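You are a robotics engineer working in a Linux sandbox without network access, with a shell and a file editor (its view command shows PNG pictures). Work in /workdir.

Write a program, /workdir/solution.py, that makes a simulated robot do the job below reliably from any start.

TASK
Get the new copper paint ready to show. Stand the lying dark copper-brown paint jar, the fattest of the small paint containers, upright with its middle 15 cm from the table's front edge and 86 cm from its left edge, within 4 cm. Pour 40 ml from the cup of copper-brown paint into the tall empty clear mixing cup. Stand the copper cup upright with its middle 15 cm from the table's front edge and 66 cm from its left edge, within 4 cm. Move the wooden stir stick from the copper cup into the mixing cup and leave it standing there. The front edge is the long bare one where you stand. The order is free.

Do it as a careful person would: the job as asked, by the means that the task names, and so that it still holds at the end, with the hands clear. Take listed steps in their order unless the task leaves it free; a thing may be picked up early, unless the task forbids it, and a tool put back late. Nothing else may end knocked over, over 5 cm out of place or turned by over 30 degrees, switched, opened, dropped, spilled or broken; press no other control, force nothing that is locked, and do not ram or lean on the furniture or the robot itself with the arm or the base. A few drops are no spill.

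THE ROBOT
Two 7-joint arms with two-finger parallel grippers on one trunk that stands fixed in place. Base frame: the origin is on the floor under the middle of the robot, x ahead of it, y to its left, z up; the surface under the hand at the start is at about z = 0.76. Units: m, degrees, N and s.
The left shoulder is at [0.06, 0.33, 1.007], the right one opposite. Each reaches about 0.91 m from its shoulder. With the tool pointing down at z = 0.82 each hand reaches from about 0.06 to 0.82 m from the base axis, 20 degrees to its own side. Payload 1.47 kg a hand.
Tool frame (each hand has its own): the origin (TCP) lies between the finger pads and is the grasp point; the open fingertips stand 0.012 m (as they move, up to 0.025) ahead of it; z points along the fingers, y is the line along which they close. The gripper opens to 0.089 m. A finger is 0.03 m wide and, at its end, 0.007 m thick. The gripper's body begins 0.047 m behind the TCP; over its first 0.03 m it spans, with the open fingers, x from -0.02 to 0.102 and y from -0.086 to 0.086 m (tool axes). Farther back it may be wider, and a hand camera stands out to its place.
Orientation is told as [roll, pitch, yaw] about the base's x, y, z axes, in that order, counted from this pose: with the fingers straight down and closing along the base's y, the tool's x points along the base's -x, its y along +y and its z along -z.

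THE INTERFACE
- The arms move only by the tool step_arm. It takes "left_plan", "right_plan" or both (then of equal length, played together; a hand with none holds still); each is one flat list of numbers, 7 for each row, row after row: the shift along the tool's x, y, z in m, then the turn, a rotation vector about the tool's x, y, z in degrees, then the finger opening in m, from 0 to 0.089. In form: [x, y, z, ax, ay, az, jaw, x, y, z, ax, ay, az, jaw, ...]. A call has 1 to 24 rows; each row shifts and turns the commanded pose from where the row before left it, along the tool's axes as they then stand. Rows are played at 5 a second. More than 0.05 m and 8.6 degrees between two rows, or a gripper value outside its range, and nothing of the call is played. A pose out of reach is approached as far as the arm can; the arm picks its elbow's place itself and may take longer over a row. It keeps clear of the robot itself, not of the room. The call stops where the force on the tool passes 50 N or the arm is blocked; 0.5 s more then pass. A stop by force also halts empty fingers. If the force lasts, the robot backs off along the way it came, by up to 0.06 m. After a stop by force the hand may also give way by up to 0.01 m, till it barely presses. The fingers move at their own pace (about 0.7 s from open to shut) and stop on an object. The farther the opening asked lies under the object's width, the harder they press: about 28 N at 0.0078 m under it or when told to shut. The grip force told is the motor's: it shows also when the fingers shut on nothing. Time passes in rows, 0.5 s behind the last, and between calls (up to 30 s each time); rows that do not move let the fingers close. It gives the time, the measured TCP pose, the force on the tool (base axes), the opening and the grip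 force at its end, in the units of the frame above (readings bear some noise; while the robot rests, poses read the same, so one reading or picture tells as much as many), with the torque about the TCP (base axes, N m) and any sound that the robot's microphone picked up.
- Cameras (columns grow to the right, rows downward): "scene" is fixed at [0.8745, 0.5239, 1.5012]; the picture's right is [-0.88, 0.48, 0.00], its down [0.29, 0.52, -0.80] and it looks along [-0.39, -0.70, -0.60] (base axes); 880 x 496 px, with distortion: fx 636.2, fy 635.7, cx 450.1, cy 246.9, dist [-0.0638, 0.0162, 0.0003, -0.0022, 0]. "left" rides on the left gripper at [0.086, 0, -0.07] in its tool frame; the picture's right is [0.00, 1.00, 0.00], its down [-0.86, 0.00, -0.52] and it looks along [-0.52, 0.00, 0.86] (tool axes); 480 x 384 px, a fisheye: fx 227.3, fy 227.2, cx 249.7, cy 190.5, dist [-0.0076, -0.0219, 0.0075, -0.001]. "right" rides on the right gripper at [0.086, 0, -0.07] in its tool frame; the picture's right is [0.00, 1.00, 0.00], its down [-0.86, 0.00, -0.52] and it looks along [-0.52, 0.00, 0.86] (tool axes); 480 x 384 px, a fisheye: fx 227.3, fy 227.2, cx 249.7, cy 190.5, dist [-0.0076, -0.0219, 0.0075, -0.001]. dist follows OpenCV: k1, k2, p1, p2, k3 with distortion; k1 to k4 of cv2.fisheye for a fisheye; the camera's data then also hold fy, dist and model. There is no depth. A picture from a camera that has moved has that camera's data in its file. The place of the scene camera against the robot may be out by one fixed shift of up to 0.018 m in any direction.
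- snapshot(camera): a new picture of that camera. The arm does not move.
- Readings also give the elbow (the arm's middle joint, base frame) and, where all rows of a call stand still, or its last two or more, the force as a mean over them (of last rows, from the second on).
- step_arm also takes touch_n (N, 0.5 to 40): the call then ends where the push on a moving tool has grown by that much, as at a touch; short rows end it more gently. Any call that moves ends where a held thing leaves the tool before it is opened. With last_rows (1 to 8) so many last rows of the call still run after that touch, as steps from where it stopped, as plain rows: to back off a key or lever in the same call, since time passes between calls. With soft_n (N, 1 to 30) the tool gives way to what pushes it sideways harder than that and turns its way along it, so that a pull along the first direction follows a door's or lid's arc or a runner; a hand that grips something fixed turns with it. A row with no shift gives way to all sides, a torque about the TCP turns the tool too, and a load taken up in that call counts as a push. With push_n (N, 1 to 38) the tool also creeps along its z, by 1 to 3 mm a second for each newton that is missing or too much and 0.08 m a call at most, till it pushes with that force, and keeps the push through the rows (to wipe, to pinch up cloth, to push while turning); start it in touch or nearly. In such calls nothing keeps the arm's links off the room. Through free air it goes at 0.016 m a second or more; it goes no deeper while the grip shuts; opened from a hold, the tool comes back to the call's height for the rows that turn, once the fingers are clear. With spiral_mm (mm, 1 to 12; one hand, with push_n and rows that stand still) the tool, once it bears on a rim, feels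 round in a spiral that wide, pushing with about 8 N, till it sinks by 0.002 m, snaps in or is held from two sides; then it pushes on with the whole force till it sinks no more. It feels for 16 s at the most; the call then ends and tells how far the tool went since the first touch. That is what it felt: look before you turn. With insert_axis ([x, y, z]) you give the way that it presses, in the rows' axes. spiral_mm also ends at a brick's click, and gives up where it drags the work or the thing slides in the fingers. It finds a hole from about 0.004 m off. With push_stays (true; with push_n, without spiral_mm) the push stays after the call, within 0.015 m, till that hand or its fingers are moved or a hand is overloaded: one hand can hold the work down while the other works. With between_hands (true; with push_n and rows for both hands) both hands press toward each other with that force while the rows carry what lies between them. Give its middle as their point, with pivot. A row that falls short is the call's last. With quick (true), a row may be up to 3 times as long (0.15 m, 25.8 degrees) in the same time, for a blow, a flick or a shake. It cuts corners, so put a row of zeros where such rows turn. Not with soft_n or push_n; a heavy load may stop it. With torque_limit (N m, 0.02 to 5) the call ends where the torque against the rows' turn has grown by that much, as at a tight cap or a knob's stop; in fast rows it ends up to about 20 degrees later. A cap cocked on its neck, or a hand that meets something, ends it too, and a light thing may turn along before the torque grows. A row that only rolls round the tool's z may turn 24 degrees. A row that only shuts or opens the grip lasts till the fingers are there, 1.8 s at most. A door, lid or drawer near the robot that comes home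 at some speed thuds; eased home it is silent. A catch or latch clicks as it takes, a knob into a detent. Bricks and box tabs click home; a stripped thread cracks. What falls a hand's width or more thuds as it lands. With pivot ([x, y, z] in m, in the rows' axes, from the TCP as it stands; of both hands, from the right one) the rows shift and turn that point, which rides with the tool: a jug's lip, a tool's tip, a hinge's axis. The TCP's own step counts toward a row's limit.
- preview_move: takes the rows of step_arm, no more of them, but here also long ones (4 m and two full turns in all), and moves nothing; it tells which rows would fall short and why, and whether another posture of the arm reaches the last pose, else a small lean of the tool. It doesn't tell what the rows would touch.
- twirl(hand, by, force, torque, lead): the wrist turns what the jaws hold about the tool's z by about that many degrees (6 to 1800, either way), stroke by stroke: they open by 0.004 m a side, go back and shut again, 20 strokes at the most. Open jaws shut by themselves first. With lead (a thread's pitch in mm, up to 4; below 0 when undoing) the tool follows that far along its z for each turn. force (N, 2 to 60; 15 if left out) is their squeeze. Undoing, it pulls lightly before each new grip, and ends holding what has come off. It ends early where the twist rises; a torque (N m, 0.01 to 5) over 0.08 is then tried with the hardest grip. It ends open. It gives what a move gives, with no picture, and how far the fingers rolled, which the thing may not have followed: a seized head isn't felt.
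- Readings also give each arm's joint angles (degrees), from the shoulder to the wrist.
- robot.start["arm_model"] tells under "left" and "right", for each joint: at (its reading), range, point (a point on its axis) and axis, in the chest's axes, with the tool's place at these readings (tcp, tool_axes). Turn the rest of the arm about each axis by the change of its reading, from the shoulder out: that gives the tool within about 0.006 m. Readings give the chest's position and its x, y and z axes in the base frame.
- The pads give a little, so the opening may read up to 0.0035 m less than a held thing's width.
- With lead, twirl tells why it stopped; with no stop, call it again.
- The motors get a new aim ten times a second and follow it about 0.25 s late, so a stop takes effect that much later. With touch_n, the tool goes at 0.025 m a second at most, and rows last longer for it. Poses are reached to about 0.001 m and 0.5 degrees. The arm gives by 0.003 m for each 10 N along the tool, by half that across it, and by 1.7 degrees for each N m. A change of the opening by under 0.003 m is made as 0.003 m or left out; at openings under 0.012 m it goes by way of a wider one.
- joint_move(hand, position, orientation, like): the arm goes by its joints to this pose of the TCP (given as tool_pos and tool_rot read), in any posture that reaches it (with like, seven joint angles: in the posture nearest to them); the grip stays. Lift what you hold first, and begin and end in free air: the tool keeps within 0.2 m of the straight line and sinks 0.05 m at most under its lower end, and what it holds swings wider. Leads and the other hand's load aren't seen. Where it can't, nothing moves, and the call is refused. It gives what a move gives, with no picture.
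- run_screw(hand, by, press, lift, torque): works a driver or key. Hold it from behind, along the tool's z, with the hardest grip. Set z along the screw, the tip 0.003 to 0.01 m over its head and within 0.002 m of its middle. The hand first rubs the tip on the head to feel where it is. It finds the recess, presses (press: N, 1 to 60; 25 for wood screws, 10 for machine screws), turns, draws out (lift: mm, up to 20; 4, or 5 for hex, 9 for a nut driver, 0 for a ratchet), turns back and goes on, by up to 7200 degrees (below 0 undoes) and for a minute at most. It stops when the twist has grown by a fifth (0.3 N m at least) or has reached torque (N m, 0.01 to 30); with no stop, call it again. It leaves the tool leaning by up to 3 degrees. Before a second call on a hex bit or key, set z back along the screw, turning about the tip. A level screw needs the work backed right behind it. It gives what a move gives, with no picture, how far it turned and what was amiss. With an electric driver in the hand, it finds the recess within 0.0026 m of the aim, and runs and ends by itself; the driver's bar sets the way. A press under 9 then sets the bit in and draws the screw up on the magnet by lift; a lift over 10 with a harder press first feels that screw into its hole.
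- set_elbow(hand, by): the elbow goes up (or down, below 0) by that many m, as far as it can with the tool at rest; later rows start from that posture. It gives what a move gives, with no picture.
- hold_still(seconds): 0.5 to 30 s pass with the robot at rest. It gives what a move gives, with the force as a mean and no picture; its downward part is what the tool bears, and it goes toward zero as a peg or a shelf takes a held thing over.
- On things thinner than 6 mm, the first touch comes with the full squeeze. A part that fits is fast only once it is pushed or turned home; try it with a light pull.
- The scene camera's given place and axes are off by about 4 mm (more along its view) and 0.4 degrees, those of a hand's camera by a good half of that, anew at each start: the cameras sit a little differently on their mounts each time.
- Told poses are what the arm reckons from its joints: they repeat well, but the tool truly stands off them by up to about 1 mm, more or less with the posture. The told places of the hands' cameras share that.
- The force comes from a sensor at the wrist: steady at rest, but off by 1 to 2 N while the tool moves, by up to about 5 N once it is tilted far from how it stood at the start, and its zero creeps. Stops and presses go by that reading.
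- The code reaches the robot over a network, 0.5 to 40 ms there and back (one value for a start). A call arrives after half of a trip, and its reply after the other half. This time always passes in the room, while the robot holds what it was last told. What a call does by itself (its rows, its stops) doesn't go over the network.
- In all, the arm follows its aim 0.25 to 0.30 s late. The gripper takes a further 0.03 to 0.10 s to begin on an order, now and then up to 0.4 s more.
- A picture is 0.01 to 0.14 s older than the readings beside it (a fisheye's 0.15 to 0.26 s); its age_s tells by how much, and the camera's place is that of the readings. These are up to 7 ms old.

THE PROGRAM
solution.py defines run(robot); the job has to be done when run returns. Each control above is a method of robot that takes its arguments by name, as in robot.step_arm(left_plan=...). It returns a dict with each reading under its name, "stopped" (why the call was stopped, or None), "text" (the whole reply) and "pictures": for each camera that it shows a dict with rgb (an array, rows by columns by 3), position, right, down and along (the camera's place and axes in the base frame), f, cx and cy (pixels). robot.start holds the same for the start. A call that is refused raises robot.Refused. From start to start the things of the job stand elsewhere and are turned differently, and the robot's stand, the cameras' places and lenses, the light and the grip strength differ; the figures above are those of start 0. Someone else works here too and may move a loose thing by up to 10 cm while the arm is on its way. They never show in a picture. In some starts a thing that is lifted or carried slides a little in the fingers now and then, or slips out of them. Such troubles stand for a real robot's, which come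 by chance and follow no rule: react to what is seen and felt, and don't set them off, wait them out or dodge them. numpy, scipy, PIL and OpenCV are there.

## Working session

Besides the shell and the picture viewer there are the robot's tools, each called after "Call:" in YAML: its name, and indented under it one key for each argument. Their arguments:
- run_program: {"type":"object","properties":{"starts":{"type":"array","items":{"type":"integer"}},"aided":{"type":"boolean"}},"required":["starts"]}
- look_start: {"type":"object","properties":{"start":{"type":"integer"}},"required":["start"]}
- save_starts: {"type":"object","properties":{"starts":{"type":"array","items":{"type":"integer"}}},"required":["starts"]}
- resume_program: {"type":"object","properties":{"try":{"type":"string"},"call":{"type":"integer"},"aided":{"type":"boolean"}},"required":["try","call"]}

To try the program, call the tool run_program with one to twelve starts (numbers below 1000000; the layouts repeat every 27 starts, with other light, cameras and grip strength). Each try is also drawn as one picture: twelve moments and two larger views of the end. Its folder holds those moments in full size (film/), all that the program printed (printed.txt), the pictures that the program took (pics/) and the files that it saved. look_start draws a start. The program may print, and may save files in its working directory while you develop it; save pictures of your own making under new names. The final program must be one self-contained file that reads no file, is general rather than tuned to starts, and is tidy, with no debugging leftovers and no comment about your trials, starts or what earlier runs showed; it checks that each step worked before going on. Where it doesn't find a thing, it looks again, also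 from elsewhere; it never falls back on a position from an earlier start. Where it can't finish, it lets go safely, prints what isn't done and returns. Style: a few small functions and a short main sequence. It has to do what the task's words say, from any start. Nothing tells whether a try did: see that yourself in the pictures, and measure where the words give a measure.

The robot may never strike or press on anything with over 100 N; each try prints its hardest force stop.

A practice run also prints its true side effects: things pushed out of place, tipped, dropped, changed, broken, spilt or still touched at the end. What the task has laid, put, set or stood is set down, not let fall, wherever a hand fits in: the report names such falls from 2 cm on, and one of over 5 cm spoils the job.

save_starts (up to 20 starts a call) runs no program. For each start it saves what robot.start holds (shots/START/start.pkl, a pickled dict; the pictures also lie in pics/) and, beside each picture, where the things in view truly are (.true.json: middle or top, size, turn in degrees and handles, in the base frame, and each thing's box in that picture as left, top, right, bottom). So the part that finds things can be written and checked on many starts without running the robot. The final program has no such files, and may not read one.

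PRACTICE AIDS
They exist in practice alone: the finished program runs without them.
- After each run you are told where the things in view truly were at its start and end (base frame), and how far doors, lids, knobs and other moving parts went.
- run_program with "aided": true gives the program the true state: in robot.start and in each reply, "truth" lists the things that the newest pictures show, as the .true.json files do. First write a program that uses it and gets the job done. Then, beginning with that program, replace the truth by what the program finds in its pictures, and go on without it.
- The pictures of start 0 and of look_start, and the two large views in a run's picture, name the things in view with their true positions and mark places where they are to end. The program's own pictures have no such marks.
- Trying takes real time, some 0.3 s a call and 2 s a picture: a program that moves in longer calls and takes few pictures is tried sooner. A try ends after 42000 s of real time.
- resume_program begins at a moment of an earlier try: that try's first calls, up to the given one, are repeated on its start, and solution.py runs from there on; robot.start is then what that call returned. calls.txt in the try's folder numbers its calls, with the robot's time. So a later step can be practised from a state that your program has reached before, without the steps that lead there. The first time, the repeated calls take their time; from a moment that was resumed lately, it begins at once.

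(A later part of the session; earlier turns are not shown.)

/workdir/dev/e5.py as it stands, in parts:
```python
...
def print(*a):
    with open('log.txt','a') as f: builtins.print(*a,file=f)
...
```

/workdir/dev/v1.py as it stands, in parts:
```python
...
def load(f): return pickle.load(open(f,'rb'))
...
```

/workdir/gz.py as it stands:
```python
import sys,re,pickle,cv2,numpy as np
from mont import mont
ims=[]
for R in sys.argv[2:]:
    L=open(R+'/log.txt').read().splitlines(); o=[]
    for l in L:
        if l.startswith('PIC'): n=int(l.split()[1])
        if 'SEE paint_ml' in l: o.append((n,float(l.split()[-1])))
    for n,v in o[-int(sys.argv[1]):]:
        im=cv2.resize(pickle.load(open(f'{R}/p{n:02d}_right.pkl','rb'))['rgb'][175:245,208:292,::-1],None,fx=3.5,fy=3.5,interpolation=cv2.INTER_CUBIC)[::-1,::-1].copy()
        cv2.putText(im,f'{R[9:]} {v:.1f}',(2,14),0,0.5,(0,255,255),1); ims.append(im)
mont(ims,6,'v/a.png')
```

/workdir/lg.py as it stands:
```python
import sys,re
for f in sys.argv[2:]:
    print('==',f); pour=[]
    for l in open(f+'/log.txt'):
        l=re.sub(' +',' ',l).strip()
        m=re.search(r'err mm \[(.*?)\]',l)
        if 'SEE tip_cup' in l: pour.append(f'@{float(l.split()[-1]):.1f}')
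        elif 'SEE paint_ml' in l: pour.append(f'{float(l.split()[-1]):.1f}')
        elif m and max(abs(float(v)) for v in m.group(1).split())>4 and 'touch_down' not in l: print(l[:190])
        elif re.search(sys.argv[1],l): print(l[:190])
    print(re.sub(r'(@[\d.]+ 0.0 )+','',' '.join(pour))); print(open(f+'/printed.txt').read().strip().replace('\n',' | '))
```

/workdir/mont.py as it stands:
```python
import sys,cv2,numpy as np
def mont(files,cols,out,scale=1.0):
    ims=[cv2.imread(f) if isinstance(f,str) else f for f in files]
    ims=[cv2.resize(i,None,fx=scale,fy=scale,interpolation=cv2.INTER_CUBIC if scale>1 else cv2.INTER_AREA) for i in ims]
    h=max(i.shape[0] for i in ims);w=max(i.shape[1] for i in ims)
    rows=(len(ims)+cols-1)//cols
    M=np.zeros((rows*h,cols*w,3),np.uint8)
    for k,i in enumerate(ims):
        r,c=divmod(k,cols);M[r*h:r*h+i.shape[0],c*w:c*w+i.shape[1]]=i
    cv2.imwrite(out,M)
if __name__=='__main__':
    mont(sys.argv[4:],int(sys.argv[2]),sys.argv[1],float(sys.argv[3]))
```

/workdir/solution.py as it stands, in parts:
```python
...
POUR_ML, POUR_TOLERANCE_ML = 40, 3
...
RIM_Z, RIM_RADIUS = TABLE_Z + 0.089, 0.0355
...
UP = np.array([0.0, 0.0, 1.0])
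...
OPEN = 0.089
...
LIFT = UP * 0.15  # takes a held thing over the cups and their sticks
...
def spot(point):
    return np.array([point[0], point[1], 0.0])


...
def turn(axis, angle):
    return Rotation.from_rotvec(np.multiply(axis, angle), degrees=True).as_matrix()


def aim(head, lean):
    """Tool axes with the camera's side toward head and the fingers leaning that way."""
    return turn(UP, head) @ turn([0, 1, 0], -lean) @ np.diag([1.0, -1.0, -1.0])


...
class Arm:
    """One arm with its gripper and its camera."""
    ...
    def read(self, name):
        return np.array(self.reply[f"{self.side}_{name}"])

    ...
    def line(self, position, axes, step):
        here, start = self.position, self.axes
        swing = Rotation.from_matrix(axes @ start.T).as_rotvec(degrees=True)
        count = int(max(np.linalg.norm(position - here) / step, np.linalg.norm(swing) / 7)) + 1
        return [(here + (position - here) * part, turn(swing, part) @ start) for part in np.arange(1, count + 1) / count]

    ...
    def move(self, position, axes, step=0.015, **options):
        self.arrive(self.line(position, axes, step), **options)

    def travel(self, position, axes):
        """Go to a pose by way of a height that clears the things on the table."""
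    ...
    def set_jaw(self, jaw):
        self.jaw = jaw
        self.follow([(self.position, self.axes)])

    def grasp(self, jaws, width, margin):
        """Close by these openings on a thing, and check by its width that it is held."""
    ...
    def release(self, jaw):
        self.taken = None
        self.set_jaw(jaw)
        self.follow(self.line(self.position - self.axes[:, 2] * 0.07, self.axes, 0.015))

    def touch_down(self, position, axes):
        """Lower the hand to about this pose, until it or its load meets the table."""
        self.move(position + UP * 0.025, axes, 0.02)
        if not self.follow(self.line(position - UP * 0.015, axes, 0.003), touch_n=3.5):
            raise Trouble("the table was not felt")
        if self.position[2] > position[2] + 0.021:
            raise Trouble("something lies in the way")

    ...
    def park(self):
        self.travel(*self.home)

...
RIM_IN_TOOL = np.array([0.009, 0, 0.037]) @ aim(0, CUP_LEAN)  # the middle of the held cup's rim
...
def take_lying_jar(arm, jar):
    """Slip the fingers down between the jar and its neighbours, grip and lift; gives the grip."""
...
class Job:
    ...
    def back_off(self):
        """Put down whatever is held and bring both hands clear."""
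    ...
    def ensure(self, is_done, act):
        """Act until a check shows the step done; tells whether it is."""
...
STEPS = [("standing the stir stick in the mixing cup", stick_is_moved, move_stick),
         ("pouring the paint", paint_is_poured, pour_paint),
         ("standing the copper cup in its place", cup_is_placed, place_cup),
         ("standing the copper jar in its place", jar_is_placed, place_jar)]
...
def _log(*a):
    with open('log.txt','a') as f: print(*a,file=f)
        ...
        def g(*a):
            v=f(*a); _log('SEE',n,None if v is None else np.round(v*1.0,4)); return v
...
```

Call:
run_program:
  starts: [100,101,102,103,104,105,106,107,108,109,110,111]

```text
start 100: the program ran to its end; ended at 231 s after 168 calls; force stops 0; side effects: none; picture: runs/014_start100/film.png
truly, at the start (base frame, m): copper paint jar middle [0.792, -0.142, 0.787], turned -88.0 degrees; bare table front top [0.317, -0.15, 0.76], turned -90.0 degrees; copper paint cup middle [0.669, 0.105, 0.806], turned -90.0 degrees; empty mixing cup middle [0.548, 0.009, 0.806], turned -59.0 degrees; copper stir stick middle [0.666, 0.124, 0.831], turned -169.0 degrees; cup pour top [0.548, 0.009, 0.766], turned -59.0 degrees; teal stir stick middle [0.673, 0.024, 0.831], turned 176.0 degrees; small riser cup middle [0.57, 0.4, 0.788], turned -90.0 degrees; teal paint cup middle [0.671, 0.004, 0.806], turned -90.0 degrees
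truly, at the end (base frame, m): copper paint jar middle [0.34, -0.103, 0.809], turned 15.0 degrees; copper paint cup middle [0.34, 0.096, 0.804], turned -130.0 degrees; empty mixing cup middle [0.548, 0.009, 0.806], turned -59.0 degrees; copper stir stick middle [0.538, -0.007, 0.83], turned 152.0 degrees; cup pour top [0.548, 0.009, 0.766], turned -59.0 degrees; small riser cup middle [0.57, 0.4, 0.788], turned -90.0 degrees; white stir stick middle [0.673, -0.397, 0.825], turned -103.0 degrees; blank canvas middle [0.655, 0.485, 0.819], turned -90.0 degrees; measuring jug middle [0.697, -0.415, 0.822], turned 133.0 degrees; gold stir stick middle [0.681, -0.261, 0.831], turned -173.0 degrees; copper jar cap middle [0.34, -0.103, 0.854], turned 15.0 degrees; small riser cup middle [0.57, 0.57, 0.788], turned -90.0 degrees; gold paint cup middle [0.683, -0.28, 0.806], turned -90.0 degrees; drip tray middle [0.655, 0.485, 0.773], turned -90.0 degrees; berry stir stick middle [0.673, -0.17, 0.83], turned -171.0 degrees; berry paint cup middle [0.676, -0.189, 0.806], turned -90.0 degrees
truly, parts that move: teal bottle lid turns from 0 (shut) to 150 (open) degrees: 0 at the start, 0 to 0 on the way, 0 at the end; berry bottle lid turns from 0 (shut) to 150 (open) degrees: 0 at the start, 0 to 0 on the way, 0 at the end; violet bottle lid turns from 0 (shut) to 150 (open) degrees: 0 at the start, 0 to 0 on the way, 0 at the end
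Paint in the mixing cup: 40 ml.
All done.

start 101: the program ran to its end; ended at 210 s after 155 calls; force stops 0; side effects: none; picture: runs/014_start101/film.png
truly, at the start (base frame, m): copper paint jar middle [0.792, -0.242, 0.787], turned -88.0 degrees; bare table front top [0.317, -0.25, 0.76], turned -90.0 degrees; copper paint cup middle [0.669, 0.005, 0.806], turned -90.0 degrees; empty mixing cup middle [0.545, -0.08, 0.806], turned -14.0 degrees; copper stir stick middle [0.666, 0.024, 0.831], turned -169.0 degrees; cup pour top [0.545, -0.08, 0.766], turned -14.0 degrees; kitchen scale tare button middle [0.489, -0.805, 0.781], slid to -0.0 (shut 0.0, open 0.002)
truly, at the end (base frame, m): copper paint jar middle [0.341, -0.199, 0.809], turned 16.0 degrees; bare table front top [0.317, -0.25, 0.76], turned -90.0 degrees; copper paint cup middle [0.341, -0.004, 0.804], turned -129.0 degrees; empty mixing cup middle [0.545, -0.08, 0.806], turned -14.0 degrees; copper stir stick middle [0.535, -0.095, 0.83], turned 146.0 degrees; cup pour top [0.545, -0.08, 0.766], turned -14.0 degrees; copper jar cap middle [0.341, -0.199, 0.854], turned 16.0 degrees; small riser cup middle [0.57, 0.3, 0.788], turned -90.0 degrees; small riser cup middle [0.57, 0.47, 0.788], turned -90.0 degrees; blank canvas middle [0.655, 0.385, 0.819], turned -90.0 degrees; gold stir stick middle [0.681, -0.361, 0.831], turned -173.0 degrees; berry stir stick middle [0.673, -0.27, 0.83], turned -171.0 degrees; white stir stick middle [0.673, -0.497, 0.825], turned -103.0 degrees; gold paint cup middle [0.683, -0.38, 0.806], turned -90.0 degrees; berry paint cup middle [0.676, -0.289, 0.806], turned -90.0 degrees; measuring jug middle [0.697, -0.515, 0.822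], turned 133.0 degrees
truly, parts that move: kitchen scale tare button slides from 0 (shut) to 2 (open) mm: -0 at the start, -0 to -0 on the way, -0 at the end; teal bottle lid turns from 0 (shut) to 150 (open) degrees: 0 at the start, 0 to 0 on the way, 0 at the end; berry bottle lid turns from 0 (shut) to 150 (open) degrees: 0 at the start, 0 to 0 on the way, 0 at the end; violet bottle lid turns from 0 (shut) to 150 (open) degrees: 0 at the start, 0 to 0 on the way, 0 at the end
Paint in the mixing cup: 41 ml.
All done.

start 102: the program ran to its end; ended at 215 s after 159 calls; force stops 0; side effects: none; picture: runs/014_start102/film.png
truly, at the start (base frame, m): copper paint jar middle [0.792, -0.192, 0.787], turned -88.0 degrees; bare table front top [0.317, -0.2, 0.76], turned -90.0 degrees; copper paint cup middle [0.669, 0.055, 0.806], turned -90.0 degrees; empty mixing cup middle [0.55, -0.043, 0.806], turned 63.0 degrees; copper stir stick middle [0.666, 0.074, 0.831], turned -169.0 degrees; cup pour top [0.55, -0.043, 0.766], turned 63.0 degrees; kitchen scale tare button middle [0.489, -0.755, 0.781], slid to -0.0 (shut 0.0, open 0.002)
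truly, at the end (base frame, m): copper paint jar middle [0.341, -0.15, 0.809], turned 16.0 degrees; copper paint cup middle [0.341, 0.046, 0.804], turned -129.0 degrees; empty mixing cup middle [0.55, -0.043, 0.806], turned 63.0 degrees; copper stir stick middle [0.541, -0.059, 0.831], turned 149.0 degrees; cup pour top [0.55, -0.043, 0.766], turned 63.0 degrees; small riser cup middle [0.57, 0.35, 0.788], turned -90.0 degrees; copper jar cap middle [0.341, -0.15, 0.854], turned 16.0 degrees; blank canvas middle [0.655, 0.435, 0.819], turned -90.0 degrees; small riser cup middle [0.57, 0.52, 0.788], turned -90.0 degrees; white stir stick middle [0.673, -0.447, 0.825], turned -103.0 degrees; gold stir stick middle [0.681, -0.311, 0.831], turned -173.0 degrees; measuring jug middle [0.697, -0.465, 0.822], turned 133.0 degrees; gold paint cup middle [0.683, -0.33, 0.806], turned -90.0 degrees; berry stir stick middle [0.673, -0.22, 0.83], turned -171.0 degrees; drip tray middle [0.655, 0.435, 0.773], turned -90.0 degrees; berry paint cup middle [0.676, -0.239, 0.806], turned -90.0 degrees
truly, parts that move: kitchen scale tare button slides from 0 (shut) to 2 (open) mm: -0 at the start, -0 to -0 on the way, -0 at the end; teal bottle lid turns from 0 (shut) to 150 (open) degrees: 0 at the start, 0 to 0 on the way, 0 at the end; berry bottle lid turns from 0 (shut) to 150 (open) degrees: 0 at the start, 0 to 0 on the way, 0 at the end; violet bottle lid turns from 0 (shut) to 150 (open) degrees: 0 at the start, 0 to 0 on the way, 0 at the end
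Paint in the mixing cup: 41 ml.
All done.

start 103: the program ran to its end; ended at 223 s after 163 calls; force stops 0; side effects: none; picture: runs/014_start103/film.png
truly, at the start (base frame, m): copper paint jar middle [0.792, -0.142, 0.787], turned -88.0 degrees; bare table front top [0.317, -0.15, 0.76], turned -90.0 degrees; copper paint cup middle [0.669, 0.105, 0.806], turned -90.0 degrees; empty mixing cup middle [0.484, 0.001, 0.806], turned -82.0 degrees; copper stir stick middle [0.666, 0.124, 0.831], turned -169.0 degrees; cup pour top [0.484, 0.001, 0.766], turned -82.0 degrees; berry stir stick middle [0.673, -0.169, 0.831], turned -171.0 degrees; violet stir stick middle [0.683, -0.076, 0.831], turned 161.0 degrees; gold stir stick middle [0.681, -0.261, 0.831], turned -173.0 degrees; berry paint cup middle [0.676, -0.189, 0.806], turned -90.0 degrees; violet paint cup middle [0.676, -0.094, 0.806], turned -90.0 degrees
truly, at the end (base frame, m): copper paint jar middle [0.34, -0.103, 0.809], turned 15.0 degrees; bare table front top [0.317, -0.15, 0.76], turned -90.0 degrees; copper paint cup middle [0.339, 0.093, 0.804], turned -130.0 degrees; empty mixing cup middle [0.484, 0.001, 0.806], turned -82.0 degrees; copper stir stick middle [0.474, -0.014, 0.83], turned 147.0 degrees; cup pour top [0.484, 0.001, 0.766], turned -82.0 degrees; small riser cup middle [0.57, 0.4, 0.788], turned -90.0 degrees; white stir stick middle [0.673, -0.397, 0.825], turned -103.0 degrees; blank canvas middle [0.655, 0.485, 0.819], turned -90.0 degrees; measuring jug middle [0.697, -0.415, 0.822], turned 133.0 degrees; gold stir stick middle [0.681, -0.261, 0.831], turned -173.0 degrees; copper jar cap middle [0.34, -0.103, 0.854], turned 15.0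 degrees; small riser cup middle [0.57, 0.57, 0.788], turned -90.0 degrees; gold paint cup middle [0.683, -0.28, 0.806], turned -90.0 degrees; drip tray middle [0.655, 0.485, 0.773], turned -90.0 degrees; berry stir stick middle [0.673, -0.17, 0.83], turned -171.0 degrees
truly, parts that move: teal bottle lid turns from 0 (shut) to 150 (open) degrees: 0 at the start, 0 to 0 on the way, 0 at the end; berry bottle lid turns from 0 (shut) to 150 (open) degrees: 0 at the start, 0 to 0 on the way, 0 at the end; violet bottle lid turns from 0 (shut) to 150 (open) degrees: 0 at the start, 0 to 0 on the way, 0 at the end
Paint in the mixing cup: 40 ml.
All done.

start 104: the program ran to its end; ended at 231 s after 172 calls; force stops 0; side effects: none; picture: runs/014_start104/film.png
truly, at the start (base frame, m): copper paint jar middle [0.792, -0.192, 0.787], turned -88.0 degrees; bare table front top [0.317, -0.2, 0.76], turned -90.0 degrees; copper paint cup middle [0.669, 0.055, 0.806], turned -90.0 degrees; empty mixing cup middle [0.534, -0.043, 0.806], turned -16.0 degrees; copper stir stick middle [0.666, 0.074, 0.831], turned -169.0 degrees; cup pour top [0.534, -0.043, 0.766], turned -16.0 degrees; small riser cup middle [0.57, 0.35, 0.788], turned -90.0 degrees; teal stir stick middle [0.673, -0.026, 0.831], turned 176.0 degrees; blank canvas middle [0.655, 0.435, 0.819], turned -90.0 degrees
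truly, at the end (base frame, m): copper paint jar middle [0.339, -0.151, 0.809], turned 15.0 degrees; copper paint cup middle [0.339, 0.046, 0.804], turned -130.0 degrees; empty mixing cup middle [0.534, -0.043, 0.806], turned -16.0 degrees; copper stir stick middle [0.525, -0.06, 0.831], turned 147.0 degrees; cup pour top [0.534, -0.043, 0.766], turned -16.0 degrees; small riser cup middle [0.57, 0.35, 0.788], turned -90.0 degrees; copper jar cap middle [0.339, -0.151, 0.854], turned 15.0 degrees; blank canvas middle [0.655, 0.435, 0.819], turned -90.0 degrees; small riser cup middle [0.57, 0.52, 0.788], turned -90.0 degrees; white stir stick middle [0.673, -0.447, 0.825], turned -103.0 degrees; gold stir stick middle [0.681, -0.311, 0.831], turned -173.0 degrees; measuring jug middle [0.697, -0.465, 0.822], turned 133.0 degrees; gold paint cup middle [0.683, -0.33, 0.806], turned -90.0 degrees; berry stir stick middle [0.673, -0.22, 0.83], turned -171.0 degrees; drip tray middle [0.655, 0.435, 0.773], turned -90.0 degrees; berry paint cup middle [0.676, -0.239, 0.806], turned -90.0 degrees
truly, parts that move: teal bottle lid turns from 0 (shut) to 150 (open) degrees: 0 at the start, 0 to 0 on the way, 0 at the end; berry bottle lid turns from 0 (shut) to 150 (open) degrees: 0 at the start, 0 to 0 on the way, 0 at the end; violet bottle lid turns from 0 (shut) to 150 (open) degrees: 0 at the start, 0 to 0 on the way, 0 at the end
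Paint in the mixing cup: 42 ml.
All done.

start 105: the program ran to its end; ended at 235 s after 167 calls; force stops 0; side effects: none; picture: runs/014_start105/film.png
truly, at the start (base frame, m): copper paint jar middle [0.792, -0.242, 0.787], turned -88.0 degrees; bare table front top [0.317, -0.25, 0.76], turned -90.0 degrees; copper paint cup middle [0.669, 0.005, 0.806], turned -90.0 degrees; empty mixing cup middle [0.503, -0.118, 0.806], turned -106.0 degrees; copper stir stick middle [0.666, 0.025, 0.831], turned -169.0 degrees; cup pour top [0.503, -0.118, 0.766], turned -106.0 degrees
truly, at the end (base frame, m): copper paint jar middle [0.338, -0.199, 0.809], turned 14.0 degrees; bare table front top [0.317, -0.25, 0.76], turned -90.0 degrees; copper paint cup middle [0.34, -0.005, 0.804], turned -128.0 degrees; empty mixing cup middle [0.503, -0.118, 0.806], turned -106.0 degrees; copper stir stick middle [0.494, -0.134, 0.83], turned 147.0 degrees; cup pour top [0.503, -0.118, 0.766], turned -106.0 degrees; copper jar cap middle [0.338, -0.199, 0.854], turned 14.0 degrees; small riser cup middle [0.57, 0.3, 0.788], turned -90.0 degrees; small riser cup middle [0.57, 0.47, 0.788], turned -90.0 degrees; blank canvas middle [0.655, 0.385, 0.819], turned -90.0 degrees; gold stir stick middle [0.681, -0.361, 0.831], turned -173.0 degrees; berry stir stick middle [0.673, -0.27, 0.83], turned -171.0 degrees; white stir stick middle [0.674, -0.497, 0.825], turned -103.0 degrees; gold paint cup middle [0.684, -0.38, 0.806], turned -90.0 degrees; berry paint cup middle [0.676, -0.288, 0.806], turned -90.0 degrees; measuring jug middle [0.697, -0.515, 0.822], turned 133.0 degrees
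truly, parts that move: teal bottle lid turns from 0 (shut) to 150 (open) degrees: 0 at the start, 0 to 0 on the way, 0 at the end; berry bottle lid turns from 0 (shut) to 150 (open) degrees: 0 at the start, 0 to 0 on the way, 0 at the end; violet bottle lid turns from 0 (shut) to 150 (open) degrees: 0 at the start, 0 to 0 on the way, 0 at the end
Paint in the mixing cup: 41 ml.
All done.

start 106: the program ran to its end; ended at 228 s after 163 calls; force stops 0; side effects: none; picture: runs/014_start106/film.png
truly, at the start (base frame, m): copper paint jar middle [0.792, -0.242, 0.787], turned -88.0 degrees; bare table front top [0.317, -0.25, 0.76], turned -90.0 degrees; copper paint cup middle [0.669, 0.005, 0.806], turned -90.0 degrees; empty mixing cup middle [0.551, -0.118, 0.806], turned -7.0 degrees; copper stir stick middle [0.666, 0.024, 0.831], turned -169.0 degrees; cup pour top [0.551, -0.118, 0.766], turned -7.0 degrees; berry stir stick middle [0.672, -0.269, 0.831], turned -171.0 degrees; gold stir stick middle [0.681, -0.361, 0.831], turned -173.0 degrees; violet stir stick middle [0.683, -0.176, 0.831], turned 161.0 degrees; berry paint cup middle [0.676, -0.289, 0.806], turned -90.0 degrees; violet paint cup middle [0.676, -0.194, 0.806], turned -90.0 degrees
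truly, at the end (base frame, m): copper paint jar middle [0.344, -0.2, 0.809], turned 15.0 degrees; bare table front top [0.317, -0.25, 0.76], turned -90.0 degrees; copper paint cup middle [0.344, -0.002, 0.804], turned -131.0 degrees; empty mixing cup middle [0.551, -0.118, 0.806], turned -7.0 degrees; copper stir stick middle [0.541, -0.134, 0.831], turned 150.0 degrees; cup pour top [0.551, -0.118, 0.766], turned -7.0 degrees; copper jar cap middle [0.344, -0.2, 0.854], turned 15.0 degrees; small riser cup middle [0.57, 0.3, 0.788], turned -90.0 degrees; small riser cup middle [0.57, 0.47, 0.788], turned -90.0 degrees; blank canvas middle [0.655, 0.385, 0.819], turned -90.0 degrees; gold stir stick middle [0.681, -0.361, 0.831], turned -173.0 degrees; berry stir stick middle [0.673, -0.27, 0.83], turned -171.0 degrees; white stir stick middle [0.673, -0.497, 0.825], turned -103.0 degrees; gold paint cup middle [0.683, -0.38, 0.806], turned -90.0 degrees; berry paint cup middle [0.676, -0.289, 0.806], turned -90.0 degrees; measuring jug middle [0.697, -0.515, 0.822], turned 133.0 degrees
truly, parts that move: teal bottle lid turns from 0 (shut) to 150 (open) degrees: 0 at the start, 0 to 0 on the way, 0 at the end; berry bottle lid turns from 0 (shut) to 150 (open) degrees: 0 at the start, 0 to 0 on the way, 0 at the end; violet bottle lid turns from 0 (shut) to 150 (open) degrees: 0 at the start, 0 to 0 on the way, 0 at the end
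Paint in the mixing cup: 42 ml.
All done.

start 107: the program ran to its end; ended at 227 s after 163 calls; force stops 0; side effects: none; picture: runs/014_start107/film.png
truly, at the start (base frame, m): copper paint jar middle [0.792, -0.142, 0.787], turned -88.0 degrees; bare table front top [0.317, -0.15, 0.76], turned -90.0 degrees; copper paint cup middle [0.669, 0.105, 0.806], turned -90.0 degrees; empty mixing cup middle [0.52, 0.007, 0.806], turned -152.0 degrees; copper stir stick middle [0.666, 0.124, 0.831], turned -169.0 degrees; teal stir stick middle [0.673, 0.024, 0.831], turned 176.0 degrees
truly, at the end (base frame, m): copper paint jar middle [0.336, -0.1, 0.809], turned 15.0 degrees; copper paint cup middle [0.337, 0.095, 0.804], turned -130.0 degrees; empty mixing cup middle [0.52, 0.007, 0.806], turned -152.0 degrees; copper stir stick middle [0.51, -0.008, 0.831], turned 147.0 degrees; cup pour top [0.52, 0.007, 0.766], turned -152.0 degrees; small riser cup middle [0.57, 0.4, 0.788], turned -90.0 degrees; white stir stick middle [0.673, -0.397, 0.825], turned -103.0 degrees; blank canvas middle [0.655, 0.485, 0.819], turned -90.0 degrees; measuring jug middle [0.697, -0.415, 0.822], turned 133.0 degrees; gold stir stick middle [0.681, -0.261, 0.831], turned -173.0 degrees; copper jar cap middle [0.336, -0.1, 0.854], turned 15.0 degrees; small riser cup middle [0.57, 0.57, 0.788], turned -90.0 degrees; gold paint cup middle [0.683, -0.28, 0.806], turned -90.0 degrees; berry stir stick middle [0.673, -0.17, 0.83], turned -170.0 degrees; drip tray middle [0.655, 0.485, 0.773], turned -90.0 degrees; berry paint cup middle [0.676, -0.189, 0.806], turned -90.0 degrees
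truly, parts that move: teal bottle lid turns from 0 (shut) to 150 (open) degrees: 0 at the start, 0 to 0 on the way, 0 at the end; berry bottle lid turns from 0 (shut) to 150 (open) degrees: 0 at the start, 0 to 0 on the way, 0 at the end; violet bottle lid turns from 0 (shut) to 150 (open) degrees: 0 at the start, 0 to 0 on the way, 0 at the end
Paint in the mixing cup: 42 ml.
All done.

start 108: the program ran to its end; ended at 233 s after 172 calls; force stops 0; side effects: none; picture: runs/014_start108/film.png
truly, at the start (base frame, m): copper paint jar middle [0.792, -0.192, 0.787], turned -88.0 degrees; bare table front top [0.317, -0.2, 0.76], turned -90.0 degrees; copper paint cup middle [0.669, 0.055, 0.806], turned -90.0 degrees; empty mixing cup middle [0.542, -0.07, 0.806], turned 97.0 degrees; copper stir stick middle [0.666, 0.074, 0.831], turned -169.0 degrees; cup pour top [0.542, -0.07, 0.766], turned 97.0 degrees
truly, at the end (base frame, m): copper paint jar middle [0.341, -0.15, 0.809], turned 15.0 degrees; bare table front top [0.317, -0.2, 0.76], turned -90.0 degrees; copper paint cup middle [0.34, 0.046, 0.804], turned -129.0 degrees; empty mixing cup middle [0.542, -0.07, 0.806], turned 97.0 degrees; copper stir stick middle [0.533, -0.087, 0.83], turned 150.0 degrees; cup pour top [0.542, -0.07, 0.766], turned 97.0 degrees; small riser cup middle [0.57, 0.35, 0.788], turned -90.0 degrees; copper jar cap middle [0.341, -0.15, 0.854], turned 15.0 degrees; blank canvas middle [0.655, 0.435, 0.819], turned -90.0 degrees; small riser cup middle [0.57, 0.52, 0.788], turned -90.0 degrees; white stir stick middle [0.673, -0.447, 0.825], turned -103.0 degrees; gold stir stick middle [0.681, -0.311, 0.831], turned -173.0 degrees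; measuring jug middle [0.697, -0.465, 0.822], turned 133.0 degrees; gold paint cup middle [0.683, -0.33, 0.806], turned -90.0 degrees; berry stir stick middle [0.673, -0.22, 0.83], turned -171.0 degrees; berry paint cup middle [0.676, -0.239, 0.806], turned -90.0 degrees
truly, parts that move: teal bottle lid turns from 0 (shut) to 150 (open) degrees: 0 at the start, 0 to 0 on the way, 0 at the end; berry bottle lid turns from 0 (shut) to 150 (open) degrees: 0 at the start, 0 to 0 on the way, 0 at the end; violet bottle lid turns from 0 (shut) to 150 (open) degrees: 0 at the start, 0 to 0 on the way, 0 at the end
Paint in the mixing cup: 41 ml.
All done.

start 109: the program ran to its end; ended at 230 s after 163 calls; force stops 0; side effects: none; picture: runs/014_start109/film.png
truly, at the start (base frame, m): copper paint jar middle [0.792, -0.192, 0.787], turned -88.0 degrees; bare table front top [0.317, -0.2, 0.76], turned -90.0 degrees; copper paint cup middle [0.669, 0.055, 0.806], turned -90.0 degrees; empty mixing cup middle [0.51, -0.058, 0.806], turned 54.0 degrees; copper stir stick middle [0.666, 0.074, 0.831], turned -169.0 degrees; cup pour top [0.51, -0.058, 0.766], turned 54.0 degrees; kitchen scale tare button middle [0.489, -0.755, 0.781], slid to -0.0 (shut 0.0, open 0.002); small riser cup middle [0.57, 0.35, 0.788], turned -90.0 degrees; kitchen scale middle [0.575, -0.7, 0.771], turned -90.0 degrees; teal stir stick middle [0.673, -0.026, 0.831], turned 176.0 degrees
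truly, at the end (base frame, m): copper paint jar middle [0.341, -0.152, 0.809], turned 14.0 degrees; copper paint cup middle [0.34, 0.044, 0.804], turned -130.0 degrees; empty mixing cup middle [0.51, -0.058, 0.806], turned 54.0 degrees; copper stir stick middle [0.501, -0.074, 0.83], turned 149.0 degrees; cup pour top [0.51, -0.058, 0.766], turned 54.0 degrees; small riser cup middle [0.57, 0.35, 0.788], turned -90.0 degrees; copper jar cap middle [0.341, -0.152, 0.854], turned 14.0 degrees; blank canvas middle [0.655, 0.435, 0.819], turned -90.0 degrees; small riser cup middle [0.57, 0.52, 0.788], turned -90.0 degrees; white stir stick middle [0.673, -0.447, 0.825], turned -103.0 degrees; gold stir stick middle [0.681, -0.311, 0.831], turned -173.0 degrees; measuring jug middle [0.697, -0.465, 0.822], turned 133.0 degrees; gold paint cup middle [0.683, -0.33, 0.806], turned -90.0 degrees; berry stir stick middle [0.673, -0.22, 0.83], turned -170.0 degrees; drip tray middle [0.655, 0.435, 0.773], turned -90.0 degrees; berry paint cup middle [0.676, -0.239, 0.806], turned -90.0 degrees
truly, parts that move: kitchen scale tare button slides from 0 (shut) to 2 (open) mm: -0 at the start, -0 to -0 on the way, -0 at the end; teal bottle lid turns from 0 (shut) to 150 (open) degrees: 0 at the start, 0 to 0 on the way, 0 at the end; berry bottle lid turns from 0 (shut) to 150 (open) degrees: 0 at the start, 0 to 0 on the way, 0 at the end; violet bottle lid turns from 0 (shut) to 150 (open) degrees: 0 at the start, 0 to 0 on the way, 0 at the end
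Paint in the mixing cup: 39 ml.
All done.

start 110: the program ran to its end; ended at 246 s after 176 calls; force stops 0; side effects: none; picture: runs/014_start110/film.png
truly, at the start (base frame, m): copper paint jar middle [0.792, -0.092, 0.787], turned -88.0 degrees; bare table front top [0.317, -0.1, 0.76], turned -90.0 degrees; copper paint cup middle [0.669, 0.155, 0.806], turned -90.0 degrees; empty mixing cup middle [0.552, 0.051, 0.806], turned 130.0 degrees; copper stir stick middle [0.666, 0.174, 0.831], turned -169.0 degrees; cup pour top [0.552, 0.051, 0.766], turned 130.0 degrees; kitchen scale tare button middle [0.489, -0.655, 0.781], slid to -0.0 (shut 0.0, open 0.002); kitchen scale middle [0.575, -0.6, 0.771], turned -90.0 degrees; small riser cup middle [0.57, 0.45, 0.788], turned -90.0 degrees
truly, at the end (base frame, m): copper paint jar middle [0.338, -0.051, 0.809], turned 17.0 degrees; bare table front top [0.317, -0.1, 0.76], turned -90.0 degrees; copper paint cup middle [0.34, 0.146, 0.804], turned -130.0 degrees; empty mixing cup middle [0.552, 0.051, 0.806], turned 130.0 degrees; copper stir stick middle [0.544, 0.034, 0.831], turned 150.0 degrees; cup pour top [0.552, 0.051, 0.766], turned 130.0 degrees; small riser cup middle [0.57, 0.45, 0.788], turned -90.0 degrees; white stir stick middle [0.673, -0.347, 0.825], turned -103.0 degrees; measuring jug middle [0.697, -0.365, 0.822], turned 133.0 degrees; blank canvas middle [0.655, 0.535, 0.819], turned -90.0 degrees; gold stir stick middle [0.681, -0.211, 0.831], turned -173.0 degrees; gold paint cup middle [0.683, -0.23, 0.806], turned -90.0 degrees; small riser cup middle [0.57, 0.62, 0.788], turned -90.0 degrees; kitchen scale middle [0.575, -0.6, 0.771], turned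 -90.0 degrees; copper jar cap middle [0.338, -0.051, 0.854], turned 17.0 degrees; kitchen scale tare button middle [0.489, -0.655, 0.781], slid to -0.0 (shut 0.0, open 0.002)
truly, parts that move: kitchen scale tare button slides from 0 (shut) to 2 (open) mm: -0 at the start, -0 to -0 on the way, -0 at the end; teal bottle lid turns from 0 (shut) to 150 (open) degrees: 0 at the start, 0 to 0 on the way, 0 at the end; berry bottle lid turns from 0 (shut) to 150 (open) degrees: 0 at the start, 0 to 0 on the way, 0 at the end; violet bottle lid turns from 0 (shut) to 150 (open) degrees: 0 at the start, 0 to 0 on the way, 0 at the end
Paint in the mixing cup: 41 ml.
All done.

start 111: the program ran to its end; ended at 222 s after 159 calls; force stops 0; side effects: none; picture: runs/014_start111/film.png
truly, at the start (base frame, m): copper paint jar middle [0.792, -0.192, 0.787], turned -88.0 degrees; bare table front top [0.317, -0.2, 0.76], turned -90.0 degrees; copper paint cup middle [0.669, 0.055, 0.806], turned -90.0 degrees; empty mixing cup middle [0.512, -0.07, 0.806], turned -8.0 degrees; copper stir stick middle [0.666, 0.074, 0.831], turned -169.0 degrees; cup pour top [0.512, -0.07, 0.766], turned -8.0 degrees; teal stir stick middle [0.673, -0.026, 0.831], turned 176.0 degrees; teal paint cup middle [0.671, -0.046, 0.806], turned -90.0 degrees; small riser cup middle [0.57, 0.35, 0.788], turned -90.0 degrees; berry stir stick middle [0.673, -0.219, 0.831], turned -171.0 degrees
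truly, at the end (base frame, m): copper paint jar middle [0.34, -0.151, 0.809], turned 14.0 degrees; copper paint cup middle [0.339, 0.047, 0.804], turned -130.0 degrees; empty mixing cup middle [0.512, -0.07, 0.806], turned -8.0 degrees; copper stir stick middle [0.501, -0.086, 0.831], turned 152.0 degrees; cup pour top [0.512, -0.07, 0.766], turned -8.0 degrees; small riser cup middle [0.57, 0.35, 0.788], turned -90.0 degrees; copper jar cap middle [0.34, -0.151, 0.854], turned 14.0 degrees; blank canvas middle [0.655, 0.435, 0.819], turned -90.0 degrees; white stir stick middle [0.673, -0.447, 0.825], turned -103.0 degrees; gold stir stick middle [0.681, -0.311, 0.831], turned -173.0 degrees; small riser cup middle [0.57, 0.52, 0.788], turned -90.0 degrees; measuring jug middle [0.697, -0.465, 0.822], turned 133.0 degrees; gold paint cup middle [0.683, -0.33, 0.806], turned -90.0 degrees; berry stir stick middle [0.673, -0.22, 0.83], turned -170.0 degrees; berry paint cup middle [0.676, -0.239, 0.806], turned -90.0 degrees; drip tray middle [0.655, 0.435, 0.773], turned -90.0 degrees
truly, parts that move: teal bottle lid turns from 0 (shut) to 150 (open) degrees: 0 at the start, 0 to 0 on the way, 0 at the end; berry bottle lid turns from 0 (shut) to 150 (open) degrees: 0 at the start, 0 to 0 on the way, 0 at the end; violet bottle lid turns from 0 (shut) to 150 (open) degrees: 0 at the start, 0 to 0 on the way, 0 at the end
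Paint in the mixing cup: 40 ml.
All done.
```

```bash
cd /workdir; cat dev/s1.py dev/s2.py > solution.py; cp solution.py dev/good_014.py; python lg.py XXXX runs/014_start* | cut -c1-220 | grep -v "All done"; python gz.py 1 runs/014_start*
```

```text
== runs/014_start100
0.0 0.0 @66.0 14.2 @67.5 18.7 @70.5 31.2 @70.8 35.7 @71.1 37.8 @71.4 39.5 @0.0 40.1
== runs/014_start101
0.0 0.0 @57.0 0.2 @60.0 21.6 @60.3 21.8 @63.3 32.4 @63.6 37.0 @63.9 40.3 @0.0 41.2
== runs/014_start102
0.0 0.0 @60.0 13.4 @61.8 20.2 @64.0 28.9 @64.3 33.6 @64.6 35.9 @64.9 39.9 @0.0 40.8
== runs/014_start103
0.0 0.0 @60.0 14.4 @61.4 22.4 @62.8 28.1 @63.7 33.2 @64.0 37.0 @64.3 38.8 @64.6 39.9 @0.0 40.1
== runs/014_start104
0.0 0.0 @63.0 6.8 @66.0 19.7 @66.7 24.0 @68.8 29.3 @69.6 34.2 @69.9 36.5 @70.2 38.6 @70.5 40.8 @0.0 42.5
== runs/014_start105
0.0 0.0 @63.0 13.2 @64.9 19.5 @67.4 29.1 @67.7 32.6 @68.3 35.1 @68.6 37.8 @68.9 39.7 @0.0 40.5
== runs/014_start106
0.0 0.0 @60.0 11.9 @62.5 22.2 @63.4 28.3 @64.1 32.2 @64.7 34.7 @65.1 38.2 @65.4 40.5 @0.0 42.0
== runs/014_start107
0.0 0.0 @60.0 12.9 @62.1 22.0 @63.3 29.3 @63.6 32.0 @64.5 34.9 @64.8 38.8 @65.1 40.5 @0.0 41.6
== runs/014_start108
0.0 0.0 @63.0 10.7 @66.0 22.8 @66.3 27.5 @67.6 31.6 @68.2 34.0 @68.7 36.1 @69.0 38.6 @69.3 40.5 @0.0 41.2
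== runs/014_start109
0.0 0.0 @60.0 15.1 @61.1 21.4 @63.1 28.9 @63.4 34.2 @63.7 36.3 @64.0 37.6 @64.3 39.1 @0.0 39.5
== runs/014_start110
0.0 0.0 @66.0 13.2 @67.9 19.7 @70.3 29.7 @70.6 32.8 @71.2 34.5 @71.9 37.0 @72.2 38.4 @72.5 40.3 @0.0 41.2
== runs/014_start111
0.0 0.0 @60.0 15.7 @60.8 21.4 @63.0 28.5 @63.5 34.9 @63.8 36.7 @64.1 39.1 @0.0 40.1
```

View /workdir/runs/014_start103/film.png

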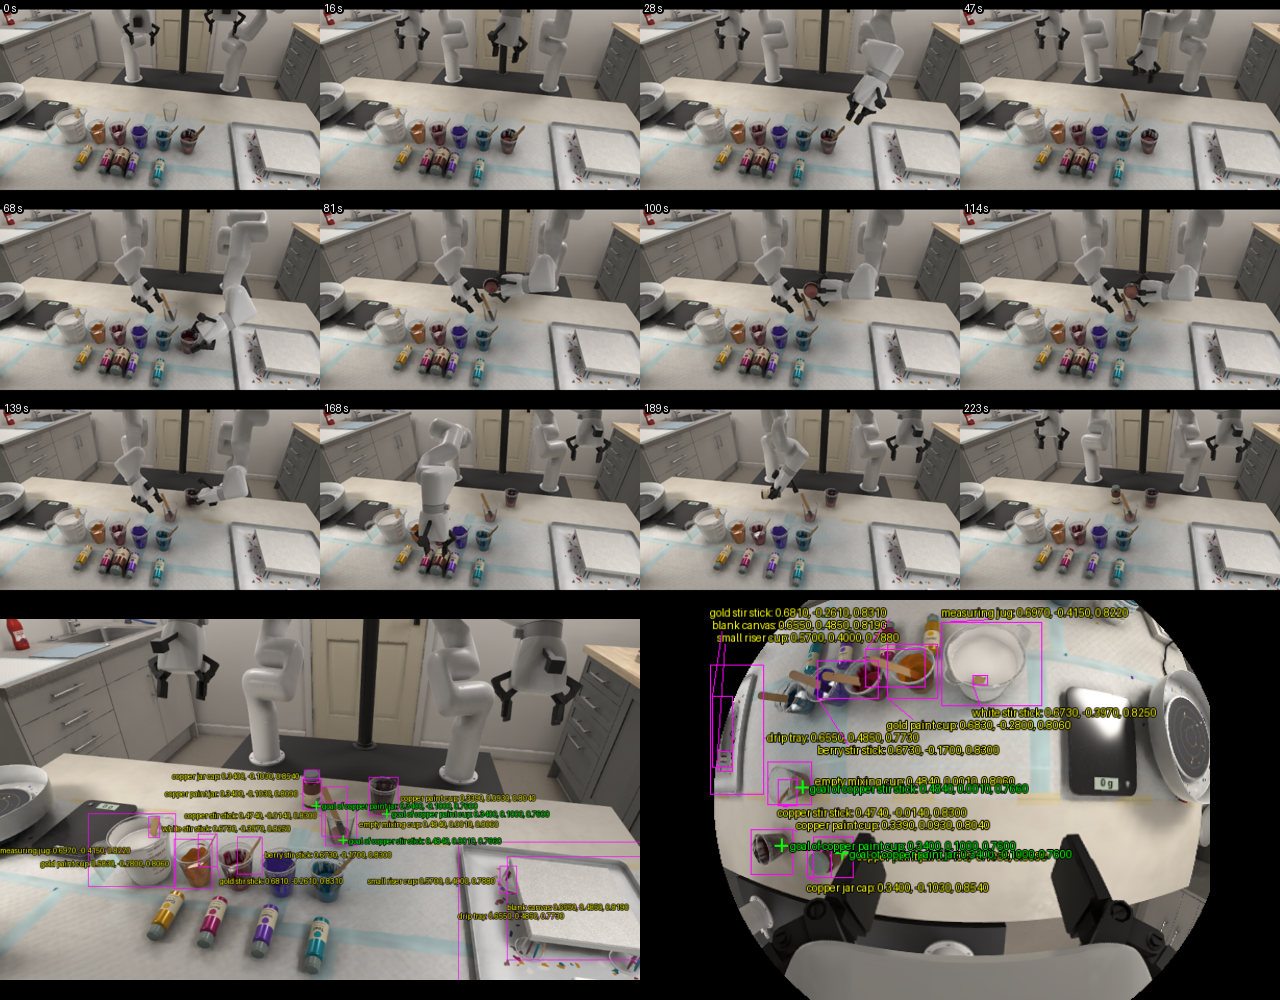

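```bash
cd /workdir; cat > dev/trouble.py <<'E'

# ======== staged mishaps (dev only)
import sys as _sys
def _stack():
    fr=_sys._getframe(2); n=[]
    while fr: n.append(fr.f_code.co_name); fr=fr.f_back
    return '<'.join(x for x in n if x not in('arrive','move','g','follow','ensure','run'))
_JOB=[]
def _drop(a):
    _log('STAGED drop',a.position)
    j=a.jaw; w=min(0.089,float(a.read('grip_width'))+0.024)
    a.robot.step_arm(**{a.side+'_plan':[0]*6+[w]}); a.robot.hold_still(seconds=0.7); a.reply=a.robot.step_arm(**{a.side+'_plan':[0]*6+[j]})
def _drop_at(p):
    def f(a): a.move(np.array(p),a.axes,0.025); _drop(a)
    return f
def _slip(a):
    _log('STAGED slip',a.position); j=a.jaw; t=a.taken; a.taken=None; a.set_jaw(OPEN); a.move(a.position+UP*0.07,a.axes); a.set_jaw(j); a.taken=t
def _shift(name,by,side,head):
    def f(_):
        job=_JOB[0]; _log('STAGED shift',name,by); a=getattr(job,side)
        keep=[(b,b.position,b.axes,b.jaw) for b in (job.left,job.right)]
        job.left.park(); job.right.park(); a.jaw=OPEN
        R=aim(head,63); p=spot(_SEEN[name]['centre'])+UP*RIM_Z-R@RIM_IN_TOOL; q=p+[*by,0]
        a.travel(p-R[:,2]*0.08,R); a.move(p,R); a.grasp([0.072,0.057],0.063,0.006); a.move(p+UP*0.02,R); a.move(q+UP*0.02,R); a.touch_down(q,R); a.release(OPEN); a.park()
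        for b,pos,ax,j in keep: b.jaw=j; b.travel(pos,ax)
        _log('STAGED end')
    return f
def _shift_jar(by,tw):
    def f(_):
        a=_JOB[0].right; _log('STAGED jar',by); pos,ax,j,pic=a.position,a.axes,a.jaw,a.picture
        jar=a.seen[find_jar]; take_lying_jar(a,jar); p,R,_=a.taken; R=turn(UP,tw)@R
        a.move(p+[*by,0]+LIFT,R,0.02); a.touch_down(p+[*by,0],R); a.release(0.06); a.jaw=j; a.travel(pos,ax); a.picture=pic; _log('STAGED end')
    return f
MIX,COP='empty mixing cup','copper paint cup'
# (stack prefix, nth such call, fraction of its rows played first, action)
SCEN={
 'stick_mid':[('travel<move_stick',1,0.5,_drop)],
 'stick_low':[('move_stick',1,0.35,_drop)],
 'stick_top':[('move_stick',1,0.9,_drop)],
 'stick_far':[('travel<move_stick',1,0.2,_drop_at([0.47,0.15,1.0]))],
 'jar_low':[('take_lying_jar<place_jar',4,0.3,_drop)],
 'jar_carry':[('place_jar',1,0.8,_drop)],
 'jar_stand':[('place_jar',4,0.5,_drop)],
 'cup_low':[('take_cup<pour_paint',3,0.0,_slip)],
 'mix_early':[('travel<take_standing_stick',1,0,_shift(MIX,(-0.07,-0.06),'right',50))],
 'mix_late':[('travel<take_cup',1,0,_shift(MIX,(-0.03,0.09),'right',50))],
 'mix_right':[('travel<watch_cup',1,0,_shift(MIX,(0.03,-0.09),'right',50))],
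 'cop_early':[('travel<take_standing_stick',1,0,_shift(COP,(0.03,0.09),'left',-25))],
 'cop_late':[('travel<take_cup',1,0,_shift(COP,(-0.07,0.06),'left',-65))],
 'jar_moved':[('travel<take_lying_jar',1,0,_shift_jar((-0.03,0.26),15))],
 'redo':[],
}
_run=run
def run(robot):
    global POUR_ML
    name=PICK[round(robot.start['left_tool_pos'][0]*1e4),round(robot.start['left_tool_pos'][1]*1e4)]; print('SCENARIO',name); ev=[list(e) for e in SCEN[name]]
    i0=Job.__init__
    def init(s,r): i0(s,r); _JOB.append(s)
    Job.__init__=init; f0=Arm.follow
    def follow(s,poses,**kw):
        st=_stack()
        for e in ev:
            if st.startswith(e[0]):
                e[1]-=1
                if e[1]==0:
                    k=int(len(poses)*e[2])
                    if k: f0(s,poses[:k],**kw)
                    e[3](s); f0(s,[(s.position,s.axes)]); poses=s.line(*poses[-1],0.025)
        return f0(s,poses,**kw)
    Arm.follow=follow
    if name=='redo':
        job=Job(robot); job.ensure(table_is_measured,measure_table); g=job.cup_goal,job.jar_goal
        job.cup_goal,job.jar_goal,POUR_ML=g[0]+[0.03,0.07,0],g[1]+[0.03,-0.07,0],33
        for n,c,a in STEPS: print(job.ensure(c,a))
        job.cup_goal,job.jar_goal,POUR_ML=*g,40; _log('STAGED redo')
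        for n,c,a in STEPS[::-1]: print(job.ensure(c,a))
        job.back_off(); print(job.poured)
    else: _run(robot)
E
cat > mk.py <<'E'
import sys,pickle
P={}
for a in sys.argv[1:]:
    n,s=a.split(':'); p=pickle.load(open(f'shots/{n}/start.pkl','rb'))['left_tool_pos']; P[round(p[0]*1e4),round(p[1]*1e4)]=s
assert len(P)==len(sys.argv)-1
open('solution.py','w').write(''.join(open(f'dev/{f}.py').read() for f in ('s1','s2','dbg','trouble'))+f'PICK={P}\n')
E
python mk.py 27:stick_mid 28:stick_low 29:stick_far 30:jar_low 31:jar_carry 32:jar_stand 33:cup_low 35:mix_early 36:mix_late 37:cop_early 38:cop_late 39:redo; python -c "import solution"
```

```text
(no output)
```

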